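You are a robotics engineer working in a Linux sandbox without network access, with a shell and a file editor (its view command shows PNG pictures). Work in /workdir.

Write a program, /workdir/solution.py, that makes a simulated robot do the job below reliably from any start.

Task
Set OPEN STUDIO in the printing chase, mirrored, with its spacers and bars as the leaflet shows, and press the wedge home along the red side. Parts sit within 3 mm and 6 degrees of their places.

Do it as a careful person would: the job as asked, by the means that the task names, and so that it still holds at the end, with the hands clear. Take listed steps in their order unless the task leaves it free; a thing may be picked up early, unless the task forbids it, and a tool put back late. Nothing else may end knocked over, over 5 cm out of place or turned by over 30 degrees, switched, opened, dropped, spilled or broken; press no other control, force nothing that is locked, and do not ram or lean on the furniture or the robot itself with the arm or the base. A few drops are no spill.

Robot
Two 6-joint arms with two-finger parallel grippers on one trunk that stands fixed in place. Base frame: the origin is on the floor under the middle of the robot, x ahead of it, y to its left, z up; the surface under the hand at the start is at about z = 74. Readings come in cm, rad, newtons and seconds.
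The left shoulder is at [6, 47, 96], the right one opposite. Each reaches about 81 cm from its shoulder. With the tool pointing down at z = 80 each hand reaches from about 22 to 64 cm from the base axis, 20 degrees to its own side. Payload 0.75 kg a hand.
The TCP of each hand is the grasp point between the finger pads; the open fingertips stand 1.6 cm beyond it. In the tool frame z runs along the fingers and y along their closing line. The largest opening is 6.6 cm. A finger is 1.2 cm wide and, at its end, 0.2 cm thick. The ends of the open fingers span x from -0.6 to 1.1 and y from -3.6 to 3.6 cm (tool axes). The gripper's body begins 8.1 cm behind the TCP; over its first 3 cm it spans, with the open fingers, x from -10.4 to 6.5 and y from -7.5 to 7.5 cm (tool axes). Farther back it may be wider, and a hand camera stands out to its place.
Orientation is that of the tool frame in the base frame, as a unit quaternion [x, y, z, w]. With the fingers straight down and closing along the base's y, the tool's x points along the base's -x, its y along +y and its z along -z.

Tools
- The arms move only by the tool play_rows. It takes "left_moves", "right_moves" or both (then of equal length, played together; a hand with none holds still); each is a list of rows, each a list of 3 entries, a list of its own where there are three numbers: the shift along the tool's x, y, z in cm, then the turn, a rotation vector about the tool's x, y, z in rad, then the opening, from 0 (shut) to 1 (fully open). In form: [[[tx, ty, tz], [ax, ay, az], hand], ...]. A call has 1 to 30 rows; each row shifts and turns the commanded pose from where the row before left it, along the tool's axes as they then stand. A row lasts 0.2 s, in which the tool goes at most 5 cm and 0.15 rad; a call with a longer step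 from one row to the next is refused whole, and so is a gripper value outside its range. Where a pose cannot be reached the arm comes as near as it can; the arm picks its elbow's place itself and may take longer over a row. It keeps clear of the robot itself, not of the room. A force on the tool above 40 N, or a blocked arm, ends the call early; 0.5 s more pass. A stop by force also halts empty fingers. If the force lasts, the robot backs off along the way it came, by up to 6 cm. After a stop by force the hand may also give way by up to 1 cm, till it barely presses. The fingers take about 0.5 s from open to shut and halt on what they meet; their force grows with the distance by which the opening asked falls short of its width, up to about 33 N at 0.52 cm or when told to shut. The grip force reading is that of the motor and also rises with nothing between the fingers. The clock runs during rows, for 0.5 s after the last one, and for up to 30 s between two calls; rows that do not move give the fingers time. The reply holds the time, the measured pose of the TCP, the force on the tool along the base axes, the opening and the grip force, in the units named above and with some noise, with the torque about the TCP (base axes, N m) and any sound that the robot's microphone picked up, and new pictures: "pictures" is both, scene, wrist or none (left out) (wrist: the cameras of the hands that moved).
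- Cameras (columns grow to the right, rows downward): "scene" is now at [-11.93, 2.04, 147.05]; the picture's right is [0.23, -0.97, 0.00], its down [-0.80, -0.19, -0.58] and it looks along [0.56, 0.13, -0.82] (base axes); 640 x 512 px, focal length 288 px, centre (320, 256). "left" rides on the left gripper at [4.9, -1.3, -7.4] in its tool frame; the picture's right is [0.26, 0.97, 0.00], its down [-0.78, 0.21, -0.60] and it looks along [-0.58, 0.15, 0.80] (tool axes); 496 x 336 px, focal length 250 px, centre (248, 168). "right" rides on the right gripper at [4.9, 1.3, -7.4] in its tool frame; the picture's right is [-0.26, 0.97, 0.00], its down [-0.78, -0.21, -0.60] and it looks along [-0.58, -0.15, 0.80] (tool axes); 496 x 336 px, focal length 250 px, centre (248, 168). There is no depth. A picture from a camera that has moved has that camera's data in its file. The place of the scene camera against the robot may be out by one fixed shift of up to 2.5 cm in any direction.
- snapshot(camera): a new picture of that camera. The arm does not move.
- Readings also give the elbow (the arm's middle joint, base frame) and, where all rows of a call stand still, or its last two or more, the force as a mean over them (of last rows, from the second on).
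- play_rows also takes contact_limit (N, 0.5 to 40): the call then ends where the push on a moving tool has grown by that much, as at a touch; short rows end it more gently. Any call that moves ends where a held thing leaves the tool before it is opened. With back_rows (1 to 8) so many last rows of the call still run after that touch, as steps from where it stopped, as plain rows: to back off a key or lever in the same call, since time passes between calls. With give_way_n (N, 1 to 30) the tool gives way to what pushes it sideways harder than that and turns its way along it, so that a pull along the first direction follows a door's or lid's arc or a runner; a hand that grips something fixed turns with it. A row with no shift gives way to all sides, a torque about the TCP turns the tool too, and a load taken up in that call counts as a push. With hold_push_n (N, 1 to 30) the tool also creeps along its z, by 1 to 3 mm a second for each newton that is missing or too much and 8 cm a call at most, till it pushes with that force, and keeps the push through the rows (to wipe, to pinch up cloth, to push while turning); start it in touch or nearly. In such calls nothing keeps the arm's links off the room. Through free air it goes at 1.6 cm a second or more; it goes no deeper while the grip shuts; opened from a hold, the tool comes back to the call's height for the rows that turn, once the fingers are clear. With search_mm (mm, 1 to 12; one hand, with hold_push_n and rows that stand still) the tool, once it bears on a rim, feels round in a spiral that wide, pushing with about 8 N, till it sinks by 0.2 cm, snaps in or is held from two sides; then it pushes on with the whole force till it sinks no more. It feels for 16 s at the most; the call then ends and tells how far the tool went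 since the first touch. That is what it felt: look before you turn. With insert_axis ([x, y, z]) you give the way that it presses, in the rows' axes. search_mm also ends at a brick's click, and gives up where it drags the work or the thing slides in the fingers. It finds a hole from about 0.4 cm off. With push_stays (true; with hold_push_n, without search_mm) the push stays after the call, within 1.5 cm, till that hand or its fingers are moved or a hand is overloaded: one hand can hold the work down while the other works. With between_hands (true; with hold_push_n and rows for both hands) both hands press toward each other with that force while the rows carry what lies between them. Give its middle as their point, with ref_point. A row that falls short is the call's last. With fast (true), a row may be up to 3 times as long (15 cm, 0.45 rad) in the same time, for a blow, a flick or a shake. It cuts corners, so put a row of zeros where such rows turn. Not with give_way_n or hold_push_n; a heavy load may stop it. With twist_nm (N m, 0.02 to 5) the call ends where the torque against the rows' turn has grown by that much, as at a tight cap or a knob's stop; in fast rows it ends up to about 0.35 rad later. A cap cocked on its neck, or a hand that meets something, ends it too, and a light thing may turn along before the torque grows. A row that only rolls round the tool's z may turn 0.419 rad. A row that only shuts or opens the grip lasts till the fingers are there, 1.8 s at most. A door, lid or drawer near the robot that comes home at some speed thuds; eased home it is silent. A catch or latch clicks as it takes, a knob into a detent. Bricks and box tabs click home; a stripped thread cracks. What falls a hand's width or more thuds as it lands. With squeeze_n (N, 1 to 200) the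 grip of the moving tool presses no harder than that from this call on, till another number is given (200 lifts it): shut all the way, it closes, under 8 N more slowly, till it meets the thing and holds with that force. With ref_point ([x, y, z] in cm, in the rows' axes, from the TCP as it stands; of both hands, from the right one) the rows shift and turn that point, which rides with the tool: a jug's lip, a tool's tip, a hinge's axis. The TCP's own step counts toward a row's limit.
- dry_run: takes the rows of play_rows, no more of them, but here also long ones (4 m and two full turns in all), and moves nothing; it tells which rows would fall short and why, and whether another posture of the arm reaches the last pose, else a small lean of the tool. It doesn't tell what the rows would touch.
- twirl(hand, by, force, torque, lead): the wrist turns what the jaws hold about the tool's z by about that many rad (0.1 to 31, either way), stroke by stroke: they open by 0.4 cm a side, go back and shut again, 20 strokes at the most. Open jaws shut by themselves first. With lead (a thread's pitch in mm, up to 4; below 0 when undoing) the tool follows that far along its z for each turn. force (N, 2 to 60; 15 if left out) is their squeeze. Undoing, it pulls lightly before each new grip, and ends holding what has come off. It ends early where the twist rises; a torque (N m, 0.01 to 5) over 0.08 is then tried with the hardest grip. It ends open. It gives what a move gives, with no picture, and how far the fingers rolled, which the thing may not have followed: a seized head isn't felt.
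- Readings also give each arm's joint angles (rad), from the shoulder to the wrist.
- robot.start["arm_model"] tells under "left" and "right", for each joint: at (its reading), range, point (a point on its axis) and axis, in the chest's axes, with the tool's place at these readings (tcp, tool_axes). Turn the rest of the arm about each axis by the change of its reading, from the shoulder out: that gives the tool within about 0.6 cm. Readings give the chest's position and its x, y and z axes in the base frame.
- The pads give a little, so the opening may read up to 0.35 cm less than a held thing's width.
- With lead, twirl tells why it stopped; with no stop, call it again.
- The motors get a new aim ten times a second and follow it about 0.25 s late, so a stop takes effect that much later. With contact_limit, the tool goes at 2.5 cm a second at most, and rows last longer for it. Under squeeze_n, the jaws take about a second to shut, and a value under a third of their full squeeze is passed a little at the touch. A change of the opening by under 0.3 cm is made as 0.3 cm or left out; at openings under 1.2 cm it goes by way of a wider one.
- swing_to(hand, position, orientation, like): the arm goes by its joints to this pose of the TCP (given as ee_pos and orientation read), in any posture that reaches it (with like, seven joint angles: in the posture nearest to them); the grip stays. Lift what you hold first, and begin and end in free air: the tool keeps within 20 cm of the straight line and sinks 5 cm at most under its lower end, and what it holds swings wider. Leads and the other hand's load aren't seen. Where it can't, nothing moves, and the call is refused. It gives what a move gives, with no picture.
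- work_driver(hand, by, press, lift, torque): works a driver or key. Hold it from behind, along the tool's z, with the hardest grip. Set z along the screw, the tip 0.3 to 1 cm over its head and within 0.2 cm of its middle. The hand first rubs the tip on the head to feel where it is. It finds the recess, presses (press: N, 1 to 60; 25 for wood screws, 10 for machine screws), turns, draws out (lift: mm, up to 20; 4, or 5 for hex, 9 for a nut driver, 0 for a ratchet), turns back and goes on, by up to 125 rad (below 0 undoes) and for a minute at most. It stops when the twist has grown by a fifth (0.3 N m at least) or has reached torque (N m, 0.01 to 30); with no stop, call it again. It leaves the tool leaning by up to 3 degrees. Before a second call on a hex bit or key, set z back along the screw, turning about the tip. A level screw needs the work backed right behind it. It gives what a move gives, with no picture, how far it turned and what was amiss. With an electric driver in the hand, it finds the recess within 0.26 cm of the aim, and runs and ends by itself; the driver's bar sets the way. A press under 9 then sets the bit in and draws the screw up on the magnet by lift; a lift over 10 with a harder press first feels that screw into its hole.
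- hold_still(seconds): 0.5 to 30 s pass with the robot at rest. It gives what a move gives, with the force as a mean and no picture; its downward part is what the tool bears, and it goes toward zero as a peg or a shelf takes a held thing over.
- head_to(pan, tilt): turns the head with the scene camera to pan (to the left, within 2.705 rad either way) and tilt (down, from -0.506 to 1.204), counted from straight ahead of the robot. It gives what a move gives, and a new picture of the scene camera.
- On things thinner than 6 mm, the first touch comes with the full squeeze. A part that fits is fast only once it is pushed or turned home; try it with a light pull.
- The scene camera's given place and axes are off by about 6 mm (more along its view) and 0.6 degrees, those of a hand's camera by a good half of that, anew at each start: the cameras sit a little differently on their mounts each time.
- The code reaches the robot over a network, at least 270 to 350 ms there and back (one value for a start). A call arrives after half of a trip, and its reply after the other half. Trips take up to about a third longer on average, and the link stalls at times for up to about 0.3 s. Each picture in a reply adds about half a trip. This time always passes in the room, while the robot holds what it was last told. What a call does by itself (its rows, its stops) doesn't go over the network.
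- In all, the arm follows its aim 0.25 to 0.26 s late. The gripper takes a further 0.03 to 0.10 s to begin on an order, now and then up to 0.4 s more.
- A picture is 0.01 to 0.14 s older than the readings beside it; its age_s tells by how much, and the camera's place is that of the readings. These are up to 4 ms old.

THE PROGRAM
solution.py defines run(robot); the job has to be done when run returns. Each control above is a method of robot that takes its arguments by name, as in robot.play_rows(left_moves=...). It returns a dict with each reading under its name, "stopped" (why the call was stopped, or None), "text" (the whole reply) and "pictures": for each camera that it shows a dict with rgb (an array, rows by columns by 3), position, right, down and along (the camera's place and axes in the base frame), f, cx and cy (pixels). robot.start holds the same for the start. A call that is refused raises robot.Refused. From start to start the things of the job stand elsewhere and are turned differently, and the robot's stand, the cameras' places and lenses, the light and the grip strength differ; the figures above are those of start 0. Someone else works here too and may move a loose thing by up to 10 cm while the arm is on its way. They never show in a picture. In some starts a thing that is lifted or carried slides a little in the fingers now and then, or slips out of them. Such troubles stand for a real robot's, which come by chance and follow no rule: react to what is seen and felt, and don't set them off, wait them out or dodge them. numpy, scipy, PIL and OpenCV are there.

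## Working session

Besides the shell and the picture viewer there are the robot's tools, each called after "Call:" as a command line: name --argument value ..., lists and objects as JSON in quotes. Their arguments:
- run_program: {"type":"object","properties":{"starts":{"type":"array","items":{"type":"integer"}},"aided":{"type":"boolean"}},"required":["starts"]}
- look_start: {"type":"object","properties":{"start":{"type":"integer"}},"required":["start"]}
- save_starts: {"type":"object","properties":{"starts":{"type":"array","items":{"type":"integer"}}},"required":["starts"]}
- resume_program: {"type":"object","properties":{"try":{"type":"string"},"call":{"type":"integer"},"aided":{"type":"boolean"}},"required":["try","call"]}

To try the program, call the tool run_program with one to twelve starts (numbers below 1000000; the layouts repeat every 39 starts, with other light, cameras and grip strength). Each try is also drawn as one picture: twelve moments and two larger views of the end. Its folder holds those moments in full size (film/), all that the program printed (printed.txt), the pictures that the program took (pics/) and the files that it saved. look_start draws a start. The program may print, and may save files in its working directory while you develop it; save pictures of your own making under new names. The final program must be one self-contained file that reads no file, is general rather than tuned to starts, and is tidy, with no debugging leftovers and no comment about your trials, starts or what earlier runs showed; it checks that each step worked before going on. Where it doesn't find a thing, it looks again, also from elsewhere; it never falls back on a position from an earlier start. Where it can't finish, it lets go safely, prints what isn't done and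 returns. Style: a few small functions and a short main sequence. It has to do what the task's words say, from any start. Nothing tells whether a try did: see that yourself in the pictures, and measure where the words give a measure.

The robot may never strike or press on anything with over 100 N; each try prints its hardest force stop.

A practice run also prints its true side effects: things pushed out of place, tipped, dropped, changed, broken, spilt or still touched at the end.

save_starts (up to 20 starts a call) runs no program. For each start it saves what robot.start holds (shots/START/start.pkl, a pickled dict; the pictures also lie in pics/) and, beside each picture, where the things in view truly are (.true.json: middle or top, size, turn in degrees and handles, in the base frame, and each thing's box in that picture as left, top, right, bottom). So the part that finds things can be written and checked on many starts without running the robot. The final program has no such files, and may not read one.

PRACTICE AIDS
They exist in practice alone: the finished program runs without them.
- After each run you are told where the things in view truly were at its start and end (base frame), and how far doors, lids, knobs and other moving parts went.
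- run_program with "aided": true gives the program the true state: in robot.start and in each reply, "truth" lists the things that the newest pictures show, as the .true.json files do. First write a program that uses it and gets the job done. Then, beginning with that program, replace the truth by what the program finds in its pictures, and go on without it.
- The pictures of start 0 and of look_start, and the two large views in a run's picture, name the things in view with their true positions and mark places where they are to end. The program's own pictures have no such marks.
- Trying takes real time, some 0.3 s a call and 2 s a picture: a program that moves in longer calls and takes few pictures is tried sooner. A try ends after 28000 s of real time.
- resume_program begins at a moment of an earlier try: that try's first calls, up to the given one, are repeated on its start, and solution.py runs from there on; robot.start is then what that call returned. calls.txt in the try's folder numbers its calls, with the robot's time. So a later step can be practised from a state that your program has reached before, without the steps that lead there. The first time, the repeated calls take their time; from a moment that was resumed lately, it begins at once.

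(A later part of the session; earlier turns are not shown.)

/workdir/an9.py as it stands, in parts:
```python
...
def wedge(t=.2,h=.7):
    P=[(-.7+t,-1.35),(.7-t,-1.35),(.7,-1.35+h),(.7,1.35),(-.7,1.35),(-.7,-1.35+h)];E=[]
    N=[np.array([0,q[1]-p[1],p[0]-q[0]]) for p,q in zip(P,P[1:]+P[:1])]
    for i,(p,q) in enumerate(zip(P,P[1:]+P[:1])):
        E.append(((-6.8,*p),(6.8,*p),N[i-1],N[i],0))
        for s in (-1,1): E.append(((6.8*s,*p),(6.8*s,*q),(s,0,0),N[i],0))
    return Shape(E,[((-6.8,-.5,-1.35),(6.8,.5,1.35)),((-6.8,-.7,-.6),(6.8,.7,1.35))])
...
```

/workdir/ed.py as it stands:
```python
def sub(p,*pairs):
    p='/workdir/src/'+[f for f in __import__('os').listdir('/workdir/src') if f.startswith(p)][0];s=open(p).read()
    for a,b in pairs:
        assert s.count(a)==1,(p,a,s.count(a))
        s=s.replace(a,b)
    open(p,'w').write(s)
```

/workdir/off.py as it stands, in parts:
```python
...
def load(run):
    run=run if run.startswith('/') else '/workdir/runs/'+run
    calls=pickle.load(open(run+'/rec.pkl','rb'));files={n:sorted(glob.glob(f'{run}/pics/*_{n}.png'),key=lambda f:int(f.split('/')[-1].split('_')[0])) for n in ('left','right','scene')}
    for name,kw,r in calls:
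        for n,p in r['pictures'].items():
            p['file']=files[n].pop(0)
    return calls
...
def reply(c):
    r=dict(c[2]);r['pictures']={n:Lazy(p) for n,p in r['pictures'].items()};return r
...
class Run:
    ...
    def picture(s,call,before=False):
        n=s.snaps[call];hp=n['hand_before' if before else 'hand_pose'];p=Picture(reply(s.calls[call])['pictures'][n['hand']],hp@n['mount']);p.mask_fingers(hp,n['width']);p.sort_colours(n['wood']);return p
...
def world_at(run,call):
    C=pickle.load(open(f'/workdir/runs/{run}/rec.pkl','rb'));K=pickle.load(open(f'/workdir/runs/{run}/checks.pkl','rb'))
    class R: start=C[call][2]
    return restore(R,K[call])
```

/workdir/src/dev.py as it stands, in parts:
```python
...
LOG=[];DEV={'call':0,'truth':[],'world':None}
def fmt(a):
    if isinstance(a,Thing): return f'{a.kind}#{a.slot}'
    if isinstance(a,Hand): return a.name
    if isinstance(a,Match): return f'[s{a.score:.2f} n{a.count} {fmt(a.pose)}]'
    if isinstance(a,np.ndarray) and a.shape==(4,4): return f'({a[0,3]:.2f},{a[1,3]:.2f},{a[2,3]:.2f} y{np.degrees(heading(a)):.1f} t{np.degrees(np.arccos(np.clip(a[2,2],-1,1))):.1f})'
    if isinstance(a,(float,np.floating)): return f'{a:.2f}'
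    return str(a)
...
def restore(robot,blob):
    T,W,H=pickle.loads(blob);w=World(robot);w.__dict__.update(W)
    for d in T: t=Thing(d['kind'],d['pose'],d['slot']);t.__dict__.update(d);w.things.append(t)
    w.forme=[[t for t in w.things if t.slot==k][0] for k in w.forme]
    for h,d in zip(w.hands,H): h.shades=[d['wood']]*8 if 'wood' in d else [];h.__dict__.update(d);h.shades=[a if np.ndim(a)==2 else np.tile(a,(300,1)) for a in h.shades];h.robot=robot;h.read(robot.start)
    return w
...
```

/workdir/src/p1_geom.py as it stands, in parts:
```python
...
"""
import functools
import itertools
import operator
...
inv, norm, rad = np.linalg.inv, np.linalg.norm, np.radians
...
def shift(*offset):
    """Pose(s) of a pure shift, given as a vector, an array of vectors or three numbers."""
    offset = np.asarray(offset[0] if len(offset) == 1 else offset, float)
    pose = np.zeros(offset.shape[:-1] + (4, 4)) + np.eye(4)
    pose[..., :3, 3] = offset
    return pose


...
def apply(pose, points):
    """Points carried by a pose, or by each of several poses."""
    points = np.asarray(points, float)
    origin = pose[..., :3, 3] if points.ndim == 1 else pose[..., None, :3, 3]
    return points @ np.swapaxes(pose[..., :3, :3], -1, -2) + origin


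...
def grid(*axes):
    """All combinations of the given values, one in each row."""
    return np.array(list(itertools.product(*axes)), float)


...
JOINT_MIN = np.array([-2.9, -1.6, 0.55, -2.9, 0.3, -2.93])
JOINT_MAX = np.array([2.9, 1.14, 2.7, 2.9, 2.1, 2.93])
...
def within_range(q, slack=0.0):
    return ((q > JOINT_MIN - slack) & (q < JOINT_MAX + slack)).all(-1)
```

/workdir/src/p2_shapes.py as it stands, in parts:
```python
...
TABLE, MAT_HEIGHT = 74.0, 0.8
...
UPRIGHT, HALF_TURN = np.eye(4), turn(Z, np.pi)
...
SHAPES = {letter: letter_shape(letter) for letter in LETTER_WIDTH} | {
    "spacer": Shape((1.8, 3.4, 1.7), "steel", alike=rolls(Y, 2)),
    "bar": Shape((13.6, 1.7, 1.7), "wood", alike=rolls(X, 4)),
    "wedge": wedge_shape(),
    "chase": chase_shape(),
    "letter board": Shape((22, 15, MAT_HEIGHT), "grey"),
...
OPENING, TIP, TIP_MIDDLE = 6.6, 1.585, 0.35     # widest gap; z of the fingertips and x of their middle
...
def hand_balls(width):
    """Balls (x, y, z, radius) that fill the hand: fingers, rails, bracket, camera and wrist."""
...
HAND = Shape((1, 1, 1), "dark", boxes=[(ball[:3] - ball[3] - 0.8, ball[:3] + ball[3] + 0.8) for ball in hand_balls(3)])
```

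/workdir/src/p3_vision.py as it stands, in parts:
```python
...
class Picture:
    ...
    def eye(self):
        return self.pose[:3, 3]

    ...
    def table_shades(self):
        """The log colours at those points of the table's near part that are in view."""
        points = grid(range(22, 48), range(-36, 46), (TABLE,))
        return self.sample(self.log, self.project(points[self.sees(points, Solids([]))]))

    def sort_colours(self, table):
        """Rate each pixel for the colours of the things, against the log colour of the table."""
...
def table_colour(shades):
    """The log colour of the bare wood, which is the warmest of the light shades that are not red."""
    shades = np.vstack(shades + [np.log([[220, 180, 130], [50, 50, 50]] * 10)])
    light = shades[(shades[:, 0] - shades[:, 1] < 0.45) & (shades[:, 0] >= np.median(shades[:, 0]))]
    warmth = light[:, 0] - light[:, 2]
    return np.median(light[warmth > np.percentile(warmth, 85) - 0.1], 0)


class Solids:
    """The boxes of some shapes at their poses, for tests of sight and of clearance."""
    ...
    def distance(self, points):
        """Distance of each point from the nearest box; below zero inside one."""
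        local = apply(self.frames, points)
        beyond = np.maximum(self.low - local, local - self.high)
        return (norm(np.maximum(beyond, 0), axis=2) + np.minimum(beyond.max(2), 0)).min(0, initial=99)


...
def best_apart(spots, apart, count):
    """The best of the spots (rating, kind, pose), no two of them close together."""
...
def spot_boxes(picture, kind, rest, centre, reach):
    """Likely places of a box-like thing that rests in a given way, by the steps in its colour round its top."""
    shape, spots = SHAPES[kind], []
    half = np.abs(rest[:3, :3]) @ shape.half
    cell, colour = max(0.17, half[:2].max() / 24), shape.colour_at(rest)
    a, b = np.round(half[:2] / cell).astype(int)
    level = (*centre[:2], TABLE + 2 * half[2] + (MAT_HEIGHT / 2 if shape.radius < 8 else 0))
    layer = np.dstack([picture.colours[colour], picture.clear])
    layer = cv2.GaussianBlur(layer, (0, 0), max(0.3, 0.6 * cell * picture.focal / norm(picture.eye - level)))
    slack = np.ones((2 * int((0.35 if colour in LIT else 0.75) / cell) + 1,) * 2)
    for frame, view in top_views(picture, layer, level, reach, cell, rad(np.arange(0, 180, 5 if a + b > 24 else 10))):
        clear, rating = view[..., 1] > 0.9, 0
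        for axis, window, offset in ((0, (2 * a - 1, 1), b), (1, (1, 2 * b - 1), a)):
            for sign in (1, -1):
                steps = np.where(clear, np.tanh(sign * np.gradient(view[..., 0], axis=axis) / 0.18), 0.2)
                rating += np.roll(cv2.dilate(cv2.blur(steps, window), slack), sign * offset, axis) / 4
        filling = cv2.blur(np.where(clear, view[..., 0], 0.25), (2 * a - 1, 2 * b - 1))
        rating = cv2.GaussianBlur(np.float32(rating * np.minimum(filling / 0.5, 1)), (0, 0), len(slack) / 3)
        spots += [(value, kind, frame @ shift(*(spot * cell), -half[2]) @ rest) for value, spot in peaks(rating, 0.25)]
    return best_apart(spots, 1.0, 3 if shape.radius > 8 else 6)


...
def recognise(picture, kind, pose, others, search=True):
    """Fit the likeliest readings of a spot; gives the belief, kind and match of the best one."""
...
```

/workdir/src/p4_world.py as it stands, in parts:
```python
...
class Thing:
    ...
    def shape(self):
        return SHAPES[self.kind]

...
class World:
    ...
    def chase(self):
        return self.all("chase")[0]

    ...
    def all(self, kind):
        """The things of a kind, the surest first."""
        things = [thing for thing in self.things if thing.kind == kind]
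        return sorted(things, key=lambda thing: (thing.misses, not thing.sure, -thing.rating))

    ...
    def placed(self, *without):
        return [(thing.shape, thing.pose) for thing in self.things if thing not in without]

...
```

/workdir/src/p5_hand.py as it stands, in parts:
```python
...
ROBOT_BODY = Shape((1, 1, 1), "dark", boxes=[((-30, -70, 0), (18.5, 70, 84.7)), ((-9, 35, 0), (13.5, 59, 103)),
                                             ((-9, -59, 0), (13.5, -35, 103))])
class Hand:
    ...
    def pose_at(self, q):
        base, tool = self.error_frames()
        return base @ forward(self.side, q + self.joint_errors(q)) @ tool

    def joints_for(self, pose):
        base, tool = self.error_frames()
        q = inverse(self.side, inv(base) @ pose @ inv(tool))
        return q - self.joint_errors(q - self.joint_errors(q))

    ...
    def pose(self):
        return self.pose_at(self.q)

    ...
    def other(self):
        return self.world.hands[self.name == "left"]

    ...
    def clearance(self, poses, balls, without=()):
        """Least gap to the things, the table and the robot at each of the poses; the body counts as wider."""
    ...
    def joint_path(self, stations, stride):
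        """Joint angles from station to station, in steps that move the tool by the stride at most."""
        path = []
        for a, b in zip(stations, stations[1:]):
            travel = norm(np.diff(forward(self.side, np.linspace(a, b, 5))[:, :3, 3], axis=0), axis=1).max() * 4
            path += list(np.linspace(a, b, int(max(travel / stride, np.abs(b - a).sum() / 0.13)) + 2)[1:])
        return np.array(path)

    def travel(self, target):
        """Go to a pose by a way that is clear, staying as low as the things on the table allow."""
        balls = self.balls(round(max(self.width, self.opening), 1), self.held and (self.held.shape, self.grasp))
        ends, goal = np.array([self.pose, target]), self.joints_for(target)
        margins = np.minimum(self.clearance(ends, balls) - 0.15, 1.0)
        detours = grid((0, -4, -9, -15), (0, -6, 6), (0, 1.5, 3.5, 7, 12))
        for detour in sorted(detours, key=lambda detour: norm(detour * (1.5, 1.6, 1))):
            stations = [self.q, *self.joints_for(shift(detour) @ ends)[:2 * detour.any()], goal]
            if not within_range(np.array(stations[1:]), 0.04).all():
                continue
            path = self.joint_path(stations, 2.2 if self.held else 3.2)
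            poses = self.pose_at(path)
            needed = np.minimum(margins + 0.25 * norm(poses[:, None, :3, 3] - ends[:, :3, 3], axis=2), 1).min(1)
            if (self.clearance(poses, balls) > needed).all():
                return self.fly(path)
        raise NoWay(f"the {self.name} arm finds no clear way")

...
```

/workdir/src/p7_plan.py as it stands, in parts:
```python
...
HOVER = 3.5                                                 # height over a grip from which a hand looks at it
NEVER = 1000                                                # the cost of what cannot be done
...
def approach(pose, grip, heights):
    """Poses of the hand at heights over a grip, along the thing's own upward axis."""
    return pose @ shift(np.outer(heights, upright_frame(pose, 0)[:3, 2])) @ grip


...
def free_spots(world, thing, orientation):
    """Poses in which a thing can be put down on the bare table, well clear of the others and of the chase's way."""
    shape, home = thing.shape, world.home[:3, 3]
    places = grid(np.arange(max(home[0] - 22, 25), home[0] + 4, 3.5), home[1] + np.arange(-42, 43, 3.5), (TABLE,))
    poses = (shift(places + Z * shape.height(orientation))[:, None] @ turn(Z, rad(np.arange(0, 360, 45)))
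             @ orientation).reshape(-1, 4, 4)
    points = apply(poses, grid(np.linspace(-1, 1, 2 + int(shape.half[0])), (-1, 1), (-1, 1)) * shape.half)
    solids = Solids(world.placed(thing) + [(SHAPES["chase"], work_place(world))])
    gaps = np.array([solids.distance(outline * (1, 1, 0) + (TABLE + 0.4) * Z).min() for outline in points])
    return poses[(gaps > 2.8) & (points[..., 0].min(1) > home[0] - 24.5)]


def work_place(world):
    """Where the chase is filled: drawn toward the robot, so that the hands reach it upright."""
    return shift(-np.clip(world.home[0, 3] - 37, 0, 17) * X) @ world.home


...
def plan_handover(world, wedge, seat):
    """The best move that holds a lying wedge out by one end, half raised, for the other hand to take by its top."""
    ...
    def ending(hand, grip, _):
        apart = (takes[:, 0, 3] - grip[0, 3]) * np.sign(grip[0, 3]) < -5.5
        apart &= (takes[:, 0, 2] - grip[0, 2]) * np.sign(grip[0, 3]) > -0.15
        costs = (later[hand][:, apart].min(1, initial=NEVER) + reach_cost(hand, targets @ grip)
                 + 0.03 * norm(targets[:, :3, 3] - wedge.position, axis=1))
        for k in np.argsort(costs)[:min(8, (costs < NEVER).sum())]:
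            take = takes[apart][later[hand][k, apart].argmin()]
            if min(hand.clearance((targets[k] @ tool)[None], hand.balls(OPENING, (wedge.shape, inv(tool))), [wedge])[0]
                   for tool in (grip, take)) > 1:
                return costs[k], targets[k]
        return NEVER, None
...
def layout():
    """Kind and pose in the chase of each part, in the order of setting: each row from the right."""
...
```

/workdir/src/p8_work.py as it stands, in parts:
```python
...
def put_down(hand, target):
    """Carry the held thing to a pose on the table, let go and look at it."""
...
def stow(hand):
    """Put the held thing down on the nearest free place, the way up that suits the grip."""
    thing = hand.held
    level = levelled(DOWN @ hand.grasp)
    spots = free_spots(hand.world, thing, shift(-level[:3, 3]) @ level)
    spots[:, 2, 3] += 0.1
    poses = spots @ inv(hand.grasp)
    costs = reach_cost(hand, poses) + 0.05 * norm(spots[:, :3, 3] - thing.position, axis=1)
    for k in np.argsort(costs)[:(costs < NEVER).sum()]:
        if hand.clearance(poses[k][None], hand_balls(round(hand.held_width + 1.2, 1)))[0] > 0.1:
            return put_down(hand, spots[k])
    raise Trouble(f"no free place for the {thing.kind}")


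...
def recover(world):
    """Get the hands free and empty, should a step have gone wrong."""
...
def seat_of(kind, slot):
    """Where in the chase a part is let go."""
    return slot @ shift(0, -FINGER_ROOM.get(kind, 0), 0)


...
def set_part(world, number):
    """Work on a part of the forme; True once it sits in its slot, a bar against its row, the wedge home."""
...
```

View /workdir/v/a.png

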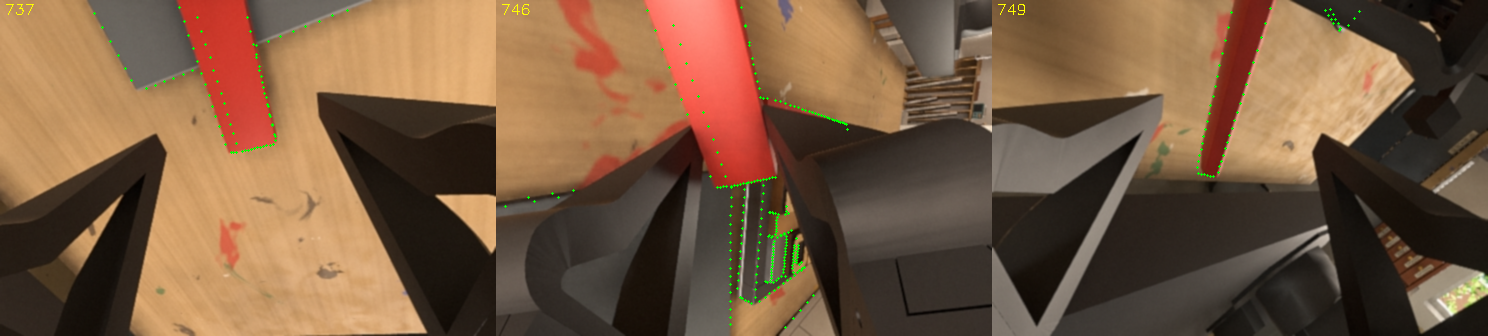

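```bash
cd /workdir && cat > rp.py <<'E'
"""replay recorded replies from a checkpoint with the current source"""
from off import *
class End(BaseException): pass
def replayer(run,call,stop):
    calls=load(run);K=pickle.load(open(f'/workdir/runs/{run}/checks.pkl','rb'))
    class R:
        class Refused(Exception): pass
        start=reply(calls[call]);k=call
        def play_rows(s,**kw):
            if s.k>=stop: raise End()
            s.k+=1;DEV['call']=s.k
            if bool(kw.get('pictures'))!=bool(calls[s.k][2]['pictures']): print('mismatch at',s.k)
            return reply(calls[s.k])
    r=R();return restore(r,K[call])
E
cat > an83.py <<'E'
from rp import *
import off
w=replayer('044_start111',734,751)
G=off.__dict__
ow=G['way_in']
def parts(hand,poses,balls):
    pts=apply(poses,balls[:,:3]);out={}
    items=[(fmt(t),t.shape,t.pose) for t in w.things if t is not hand.held]+[('body',ROBOT_BODY,UPRIGHT)]+([('other',HAND,hand.other.pose)] if hand.other.held else [])
    for n,s,P in items:
        g=(Solids([(s,P)]).distance(pts.reshape(-1,3)).reshape(pts.shape[:2])-balls[:,3]-.3*(balls[:,3]>0))
        if g.min()<1.3: out[n]=(np.round(g.min(1),2).tolist(),int(g.min(0).argmin()))
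    out['table']=np.round((pts[...,2]-TABLE-balls[:,3]-.3*(balls[:,3]>0)).min(1),2).tolist()
    return out
def spy(hand,thing,grip,width):
    r=ow(hand,thing,grip,width)
    if DEV['call']==749: print('way_in',r,parts(hand,approach(thing.pose,grip,(0,1,2,HOVER)),hand_balls(width+1.7)))
    return r
G['way_in']=spy
try: set_part(w,14)
except Trouble as e: print(e)
print('\n'.join(l for l in LOG if '!' in l))
L,R=w.hands
ot=Hand.travel
def tr(s,target):
    balls=s.balls(round(max(s.width,s.opening),1),s.held and (s.held.shape,s.grasp))
    print(s.name,'travel',fmt(s.pose),fmt(target),'q',s.q,s.joints_for(target),parts(s,np.array([s.pose,target]),balls))
    pickle.dump(target,open('/tmp/t.pkl','wb'))
    return ot(s,target)
Hand.travel=tr
try: recover(w)
except Trouble as e: print(e)
print(JOINT_MIN,JOINT_MAX)
target=pickle.load(open('/tmp/t.pkl','rb'));s=R
balls = s.balls(round(max(s.width, s.opening), 1), s.held and (s.held.shape, s.grasp))
ends, goal = np.array([s.pose, target]), s.joints_for(target)
for d in [(0,0,0),(0,0,1.5),(0,0,3.5),(0,0,7),(0,0,12),(0,-6,7),(0,6,7),(-4,0,3.5)]:
    d=np.array(d);st=[s.q,*s.joints_for(shift(d)@ends)[:2*d.any()],goal];print(d,within_range(np.array(st[1:]),.04),end=' ')
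    poses=s.pose_at(s.joint_path(st,2.2));print({k:min(v[0]) if k!='table' else min(v) for k,v in parts(s,poses,balls).items()})
E
export OMP_NUM_THREADS=1; time python3 an83.py; sed -n 145,185p src/p2_shapes.py
```

```text
way_in (np.float64(2.846978086613506), np.float64(4.0)) {'wedge#18': ([0.85, 0.85, 1.34, 2.67], 0), 'body': ([0.46, 0.32, 0.24, 0.67], 132), 'other': ([1.21, 1.6, 2.02, 2.57], 27), 'table': [3.59, 4.39, 5.2, 6.4]}

OPENING, TIP, TIP_MIDDLE = 6.6, 1.585, 0.35     # widest gap; z of the fingertips and x of their middle
FROM_TIPS = shift(-TIP_MIDDLE, 0, -TIP)         # the hand's pose as seen from between its fingertips


def finger_section(rise):
    """Corners of a finger's cross-section at a height over its tip; y counts from its inner face."""
    inner, outer = 0.092 * rise, 0.21 + 0.428 * min(rise, 6)
    back, front = -0.14 - 0.344 * rise, 0.84 + 0.204 * rise
    return [(x, y, TIP - rise) for x in (back, front) for y in (inner, outer)]


def both_fingers(points, width):
    points = np.array(points, float) + Y * width / 2
    return points, points * (1, -1, 1)


def fingertip_shape():
    """The outline that the open fingertips show to their own camera."""
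    (back, _, front, outer), (back_up, _, _, outer_up) = finger_section(0), finger_section(3)
    left, right = both_fingers([back_up, back, back, front, outer, outer_up], OPENING)
    ends = np.r_[left[::-1], right].reshape(-1, 2, 3)
    return Shape((2, 8, 4), "light", [(a, b, -Z, Z, -1) for a, b in ends], [(Z * 9, Z * 10)])


@functools.lru_cache(64)
def hand_balls(width):
    """Balls (x, y, z, radius) that fill the hand: fingers, rails, bracket, camera and wrist."""
    corners = np.array([finger_section(rise) for rise in (0, 0.4, 0.8, 1.3, 2, 2.8, 3.7, 4.7, 6, 7.5, 9)])
    finger = np.r_[corners.reshape(-1, 3), (corners[:, :2] + corners[:, 2:]).reshape(-1, 3) / 2]
    fingers = np.vstack(both_fingers(finger, width))
    body = [(grid((-2.4, 0.4), np.linspace(-6.2, 6.2, 7), (-9.5, -11.5)), 1.8),
            (grid((-8.6, -6.6, -4.6), (-0.8, 0.8), (-9.7, -12)), 2.1),
            (grid((3, 5), (-1.8, 0, 1.8), (-9.2, -11.5)), 2.0),
            (grid((0,), (0,), (-14, -17, -20)), 4.5)]
    return np.vstack([np.c_[points, np.full(len(points), size)] for points, size in [(fingers, 0)] + body])


FINGERTIPS = fingertip_shape()
HAND_CORNERS = np.r_[grid((-2.4, 0.4), (-6.2, 6.2), (-9.5,)), grid((-8.6, 5), (-1.5, 1.5), (-9.4,))]
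HAND = Shape((1, 1, 1), "dark", boxes=[(ball[:3] - ball[3] - 0.8, ball[:3] + ball[3] + 0.8) for ball in hand_balls(3)])Traceback (most recent call last):
  File "sol", line 1811, in pick
  File "sol", line 1210, in settle
off.Trouble: the left hand has met something

During handling of the above exception, another exception occurred:

Traceback (most recent call last):
  File "/workdir/an83.py", line 19, in <module>
    try: set_part(w,14)
         ~~~~~~~~^^^^^^
  File "sol", line 2234, in set_part
  File "sol", line 2202, in fetch
  File "sol", line 1926, in hand_over
  File "sol", line 1816, in pick
  File "sol", line 1192, in line
  File "sol", line 1179, in drive
  File "sol", line 1162, in play
  File "/workdir/rp.py", line 10, in play_rows
    if s.k>=stop: raise End()
                  ^^^^^^^^^^^
rp.End

real	0m4.499s
user	0m4.072s
sys	0m0.353s
```

```bash
cd /workdir && sed -i 's/^    return r$/    return (NEVER,4.0) if DEV["call"]==749 else r/' an83.py && export OMP_NUM_THREADS=1; time python3 an83.py
```

```text
way_in (np.float64(2.846978086613506), np.float64(4.0)) {'wedge#18': ([0.85, 0.85, 1.34, 2.67], 0), 'body': ([0.46, 0.32, 0.24, 0.67], 132), 'other': ([1.21, 1.6, 2.02, 2.57], 27), 'table': [3.59, 4.39, 5.2, 6.4]}
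no room for the fingers beside the wedge
   0 !handover (40.81,-27.06,75.50 y86.0 t97.1) right 2.35 (-5.05,1.53,0.00 y7.5 t90.0) (28.00,-17.95,78.50 y-154.0 t35.0)
 746 !foot 0.72 0.67
 746 !taking (27.98,-18.44,78.63 y-153.0 t36.6) left 1.13 (0.14,0.00,2.07 y180.0 t172.5)
left travel (26.31,-15.46,83.29 y21.9 t142.4) (29.00,41.00,98.00 y180.0 t180.0) q [ 1.24  0.86  1.13  0.15  0.51 -1.59] [ 0.27 -0.33  2.18 -0.03  1.28  0.28] {'table': [5.84, 22.42]}
right travel (33.06,-16.91,79.10 y-147.5 t125.0) (28.74,-15.18,79.47 y-134.9 t173.7) q [ 0.42  0.7   1.84  1.06  1.21 -0.85] [0.91 0.5  1.82 0.05 0.96 0.09] {'body': ([2.84, 0.68], 330), 'table': [2.89, 3.6]}
the right arm finds no clear way
[-2.9  -1.6   0.55 -2.9   0.3  -2.93] [2.9  1.14 2.7  2.9  2.1  2.93]
[0 0 0] [ True] {'body': -0.79, 'table': 1.28}
[0.  0.  1.5] [ True  True  True] {'body': -0.76, 'table': 2.78}
[0.  0.  3.5] [ True  True  True] {'body': -0.71, 'table': 3.6}
[0 0 7] [ True  True  True] {'body': -0.05, 'table': 3.6}
[ 0  0 12] [ True  True  True] {'body': 0.68, 'table': 3.6}
[ 0 -6  7] [ True  True  True] {'body': -0.01, 'table': 3.6}
[0 6 7] [ True  True  True] {'body': -0.12, 'table': 3.6}
[-4.   0.   3.5] [ True  True  True] {'body': -3.56, 'table': 3.6}
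real	0m8.482s
user	0m7.812s
sys	0m0.627s
```

```bash
cd /workdir && sed -n 1,22p src/p1_geom.py && PYTHONPATH=. python3 - <<'E'
from ed import sub
sub('p3',('''    return best_apart(spots, 1.0, 3 if shape.radius > 8 else 6)
''','''    elsewhere = best_apart(spots, 8, 3)[1:] if kind == "chase" else []      # a board with the wedge looks like it
    return best_apart(spots, 1.0, 3 if shape.radius > 8 else 6) + elsewhere
'''))
sub('p5',('''grid((0, -4, -9, -15), (0, -6, 6), (0, 1.5, 3.5, 7, 12))''','''grid((0, -4, -9, -15, 4.5, 9.5), (0, -6, 6), (0, 1.5, 3.5, 7, 12))'''))
sub('p7',('''    solids = Solids(world.placed(thing) + [(SHAPES["chase"], work_place(world))])
''','''    solids = Solids(world.placed(thing) + [(SHAPES["chase"], work_place(world)), (ROBOT_BODY, UPRIGHT)])
'''),('''            if min(hand.clearance((targets[k] @ tool)[None], hand.balls(OPENING, (wedge.shape, inv(tool))), [wedge])[0]
                   for tool in (grip, take)) > 1:
''','''            ways = (approach(targets[k], grip, [0]), grip), (approach(targets[k], take, (0, HOVER)), take)
            if all(hand.clearance(poses, hand.balls(OPENING, (wedge.shape, inv(tool))), [wedge]).min() > 1.4
                   for poses, tool in ways):
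'''),('''np.argsort(costs)[:min(8, (costs < NEVER).sum())]''','''np.argsort(costs)[:min(16, (costs < NEVER).sum())]'''))
sub('p8',('''    for k in np.argsort(costs)[:(costs < NEVER).sum()]:
        if hand.clearance(poses[k][None], hand_balls(round(hand.held_width + 1.2, 1)))[0] > 0.1:
            return put_down(hand, spots[k])
''','''    balls = hand_balls(round(hand.held_width + 1.2, 1))
    clear = (k for k in np.argsort(costs)[:(costs < NEVER).sum()] if hand.clearance(poses[k][None], balls)[0] > 0.1)
    for k in itertools.islice(clear, 0, 60, 4):
        with contextlib.suppress(NoWay):
            return put_down(hand, spots[k])
'''))
sub('p1',('import functools\n','import contextlib\nimport functools\n'))
E
cat > an84.py <<'E'
from off import *
r=Run('044_start101');sh=[]
for c in (1,6,10,12,14,16,20,22):
    if c not in r.snaps: continue
    p=r.picture(c);sh.append(p.table_shades());t=table_colour(sh);p.sort_colours(t)
    ray=p.pose[:3,:3]@(0,-.22,.975);aim=p.eye+ray*(75-p.eye[2])/ray[2]
    sp=spot_boxes(p,'chase',UPRIGHT,aim,26)
    print(c,t,[ (round(float(v),2),fmt(P)[:12],round(float(recognise(p,'chase',P,[])[0]),2)) for v,_,P in sp])
E
export OMP_NUM_THREADS=1; python3 an84.py
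cat > an85.py <<'E'
from rp import *
# handover plans at every recorded handover
import re,os
for d in sorted(glob.glob('runs/04[0-4]*')):
    n=os.path.basename(d)
    if not os.path.exists(d+'/checks.pkl'): continue
    K=pickle.load(open(d+'/checks.pkl','rb'))
    for l in open(d+'/log.txt'):
        if '!handover' in l:
            c=int(l.split()[0])
            if c not in K: continue
            w=world_at(n,c);wedge=w.all('wedge')[0];seat=w.chase.pose@seat_of('wedge',layout()[-1][1]);t=time.time()
            m=plan_handover(w,wedge,seat);print(n,c,l.split(')')[1][:12],l.split('(')[-1].strip(),'->',m.hand and m.hand.name,round(float(m.cost),2),m.target is not None and fmt(m.target),round(time.time()-t))
E
python3 an85.py
```

```text
"""Set OPEN STUDIO in a printing chase with two arms and their hand cameras.

Lengths are in cm, angles in rad, and poses are 4x4 matrices in the base frame.  In the frame
of a part as it sits in the chase, x runs along the row, y away from the red side and z up.
"""
import functools
import itertools
import operator
import re
from dataclasses import dataclass

import cv2
import numpy as np
from scipy.spatial.transform import Rotation

inv, norm, rad = np.linalg.inv, np.linalg.norm, np.radians
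X, Y, Z = np.eye(3)
RANDOM = np.random.default_rng(0)
BY_COST, FIRST = operator.attrgetter("cost"), operator.itemgetter(0)


class Trouble(Exception):
1 [5.17 4.95 4.61] [(0.58, '(40.16,37.62', 0.3), (0.55, '(41.26,36.79', 0.3), (0.51, '(42.49,11.00', 0.71), (0.51, '(42.49,11.00', 0.67), (0.35, '(47.63,30.83', 0.26)]
6 [5.36 5.14 4.76] [(0.66, '(40.81,13.16', 0.84), (0.55, '(39.75,12.82', 0.47), (0.54, '(35.04,-6.54', 0.61), (0.54, '(35.04,-6.54', 0.61), (0.46, '(45.88,31.12', 0.27)]
10 [5.2  4.96 4.6 ] [(0.84, '(40.23,13.25', 0.97), (0.59, '(37.64,-5.63', 0.45), (0.58, '(41.21,12.91', 0.36), (0.59, '(37.64,-5.63', 0.49), (0.56, '(39.56,31.58', 0.29)]
12 [5.27 5.03 4.65] [(0.76, '(40.46,13.20', 0.98), (0.61, '(39.10,-5.82', 0.66), (0.57, '(39.39,12.86', 0.46), (0.61, '(39.10,-5.82', 0.66), (0.4, '(55.93,0.47,', 0.54)]
14 [5.25 5.02 4.65] [(0.6, '(41.10,12.69', 0.82), (0.5, '(39.36,37.48', 0.3), (0.49, '(40.42,35.79', 0.56), (0.5, '(39.36,37.48', 0.32), (0.47, '(34.80,-6.25', 0.55)]
16 [5.25 5.02 4.64] [(0.52, '(41.00,13.19', 0.82), (0.49, '(39.94,12.51', 0.76), (0.45, '(57.30,-0.21', 0.5), (0.45, '(57.30,-0.21', 0.53), (0.33, '(41.00,21.68', 0.4)]
20 [5.32 5.09 4.71] [(0.73, '(40.03,13.25', 0.94), (0.68, '(37.65,-6.11', 0.6), (0.63, '(40.03,-5.77', 0.59), (0.68, '(37.65,-6.11', 0.59), (0.41, '(57.39,-1.80', 0.55)]
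22 [5.21 4.98 4.62] [(0.79, '(40.45,12.96', 0.98), (0.59, '(39.77,35.71', 0.26), (0.52, '(40.75,37.41', 0.2), (0.59, '(39.77,35.71', 0.28), (0.47, '(39.43,45.56', 0.19)]
040_start32 712  None 1000 N 38.16,-21.10,74.69 y4.5 t89.9) None 1000 None None -> None 1000.0 False 5
040_start32 731  right 1.03  33.00,-12.75,78.50 y-130.2 t35.0) -> right 1.03 (33.00,-12.75,78.50 y-130.2 t35.0) 0
041_start1 562  right 1.08  43.00,-6.86,78.50 y-149.5 t35.0) -> right 1.08 (43.00,-6.86,78.50 y-149.5 t35.0) 0
041_start23 641  right 1.41  33.00,-6.85,78.50 y170.1 t35.0) -> right 1.46 (33.00,-6.85,78.50 y-174.9 t35.0) 0
041_start32 574  right 1.22  33.00,-12.09,78.50 y-133.0 t35.0) -> right 1.22 (33.00,-12.09,78.50 y-133.0 t35.0) 0
041_start33 529  right 1.72  28.00,-17.62,78.50 y-139.5 t35.0) -> right 1.72 (28.00,-17.62,78.50 y-139.5 t35.0) 0
041_start37 499  right 1.26  33.00,-12.17,78.50 y-137.1 t35.0) -> right 1.26 (33.00,-12.17,78.50 y-137.1 t35.0) 0
041_start37 520  right 1.07  33.00,-12.17,78.50 y45.3 t35.0) -> right 1.07 (33.00,-12.17,78.50 y45.3 t35.0) 0
041_start38 548  right 1.75  33.00,-11.70,78.50 y-164.1 t35.0) -> right 1.75 (33.00,-11.70,78.50 y-164.1 t35.0) 0
041_start38 567  right 1.93  33.00,-11.66,78.50 y167.5 t35.0) -> right 1.93 (33.00,-11.66,78.50 y167.5 t35.0) 0
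042_start16 622  right 1.32  38.00,-9.46,78.50 y-128.8 t35.0) -> right 1.32 (38.00,-9.46,78.50 y-128.8 t35.0) 0
042_start35 570  right 1.22  33.00,-11.29,78.50 y-160.6 t35.0) -> right 1.22 (33.00,-11.29,78.50 y-160.6 t35.0) 0
042_start4 490  right 3.49  33.00,-12.06,78.50 y-167.4 t35.0) -> right 3.49 (33.00,-12.06,78.50 y-167.4 t35.0) 1
042_start4 508  right 1.03  33.00,-12.02,78.50 y45.2 t35.0) -> right 1.03 (33.00,-12.02,78.50 y45.2 t35.0) 0
042_start9 592  right 1.36  33.00,-12.33,78.50 y-138.0 t35.0) -> right 1.36 (33.00,-12.33,78.50 y-138.0 t35.0) 0
043_start39 579  right 1.37  33.00,-12.16,78.50 y-168.2 t35.0) -> right 1.37 (33.00,-12.16,78.50 y-168.2 t35.0) 0
043_start39 601  right 1.37  33.00,-12.20,78.50 y-128.9 t35.0) -> right 1.37 (33.00,-12.20,78.50 y-128.9 t35.0) 0
043_start59 610  right 1.45  43.00,-7.38,78.50 y173.2 t35.0) -> right 1.45 (43.00,-7.38,78.50 y173.2 t35.0) 0
043_start70 598  right 1.71  43.00,-7.11,78.50 y-179.2 t35.0) -> right 1.71 (43.00,-7.11,78.50 y-179.2 t35.0) 1
044_start110 591  right 1.21  33.00,-12.33,78.50 y-133.4 t35.0) -> right 1.21 (33.00,-12.33,78.50 y-133.4 t35.0) 0
044_start110 605  right 1.11  33.00,-12.25,78.50 y-129.8 t35.0) -> right 1.11 (33.00,-12.25,78.50 y-129.8 t35.0) 0
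044_start111 734  right 2.35  28.00,-17.95,78.50 y-154.0 t35.0) -> right 2.37 (28.00,-17.95,78.50 y161.0 t35.0) 1
044_start115 524  right 1.25  38.00,-6.72,78.50 y-167.1 t35.0) -> right 1.26 (33.00,-11.72,78.50 y-137.1 t35.0) 0
044_start115 527  right 3.16  38.00,-6.74,78.50 y-167.2 t35.0) -> right 1.4 (28.00,-11.74,78.50 y162.8 t35.0) 1
044_start79 597  right 1.10  43.00,-7.56,78.50 y-150.3 t35.0) -> right 1.1 (43.00,-7.56,78.50 y-150.3 t35.0) 1
044_start79 607  right 1.00  43.00,-2.56,78.50 y-165.3 t35.0) -> right 1.0 (43.00,-2.56,78.50 y-165.3 t35.0) 0
```

```bash
cd /workdir && export OMP_NUM_THREADS=1; python3 an83.py 2>&1 | cut -c1-220 | grep -v '^  ' | head -12; python3 lint.py; python3 build.py dev
```

```text
the right hand has met something
[-2.9  -1.6   0.55 -2.9   0.3  -2.93] [2.9  1.14 2.7  2.9  2.1  2.93]
[0 0 0] [ True] {'bar board#15': 0.61, 'wedge#18': -0.52, 'table': 1.18}
[0.  0.  1.5] [ True  True  True] {'wedge#18': 0.86, 'table': 2.56}
[0.  0.  3.5] [ True  True  True] {'table': 2.81}
[0 0 7] [ True  True  True] {'table': 2.8}
[ 0  0 12] [ True  True  True] {'table': 2.74}
[ 0 -6  7] [ True  True  True] {'table': 2.25}
[0 6 7] [ True  True  True] {'wedge#18': 1.2, 'table': 2.0}
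[-4.   0.   3.5] [ True  True  True] {'wedge#18': 0.17, 'table': 2.0}
unused def run
no doc: ['run', '__init__', '__init__', '__init__', '__init__', 'add', '__init__', 'read']
2252 lines 200 functions
2378 lines
```

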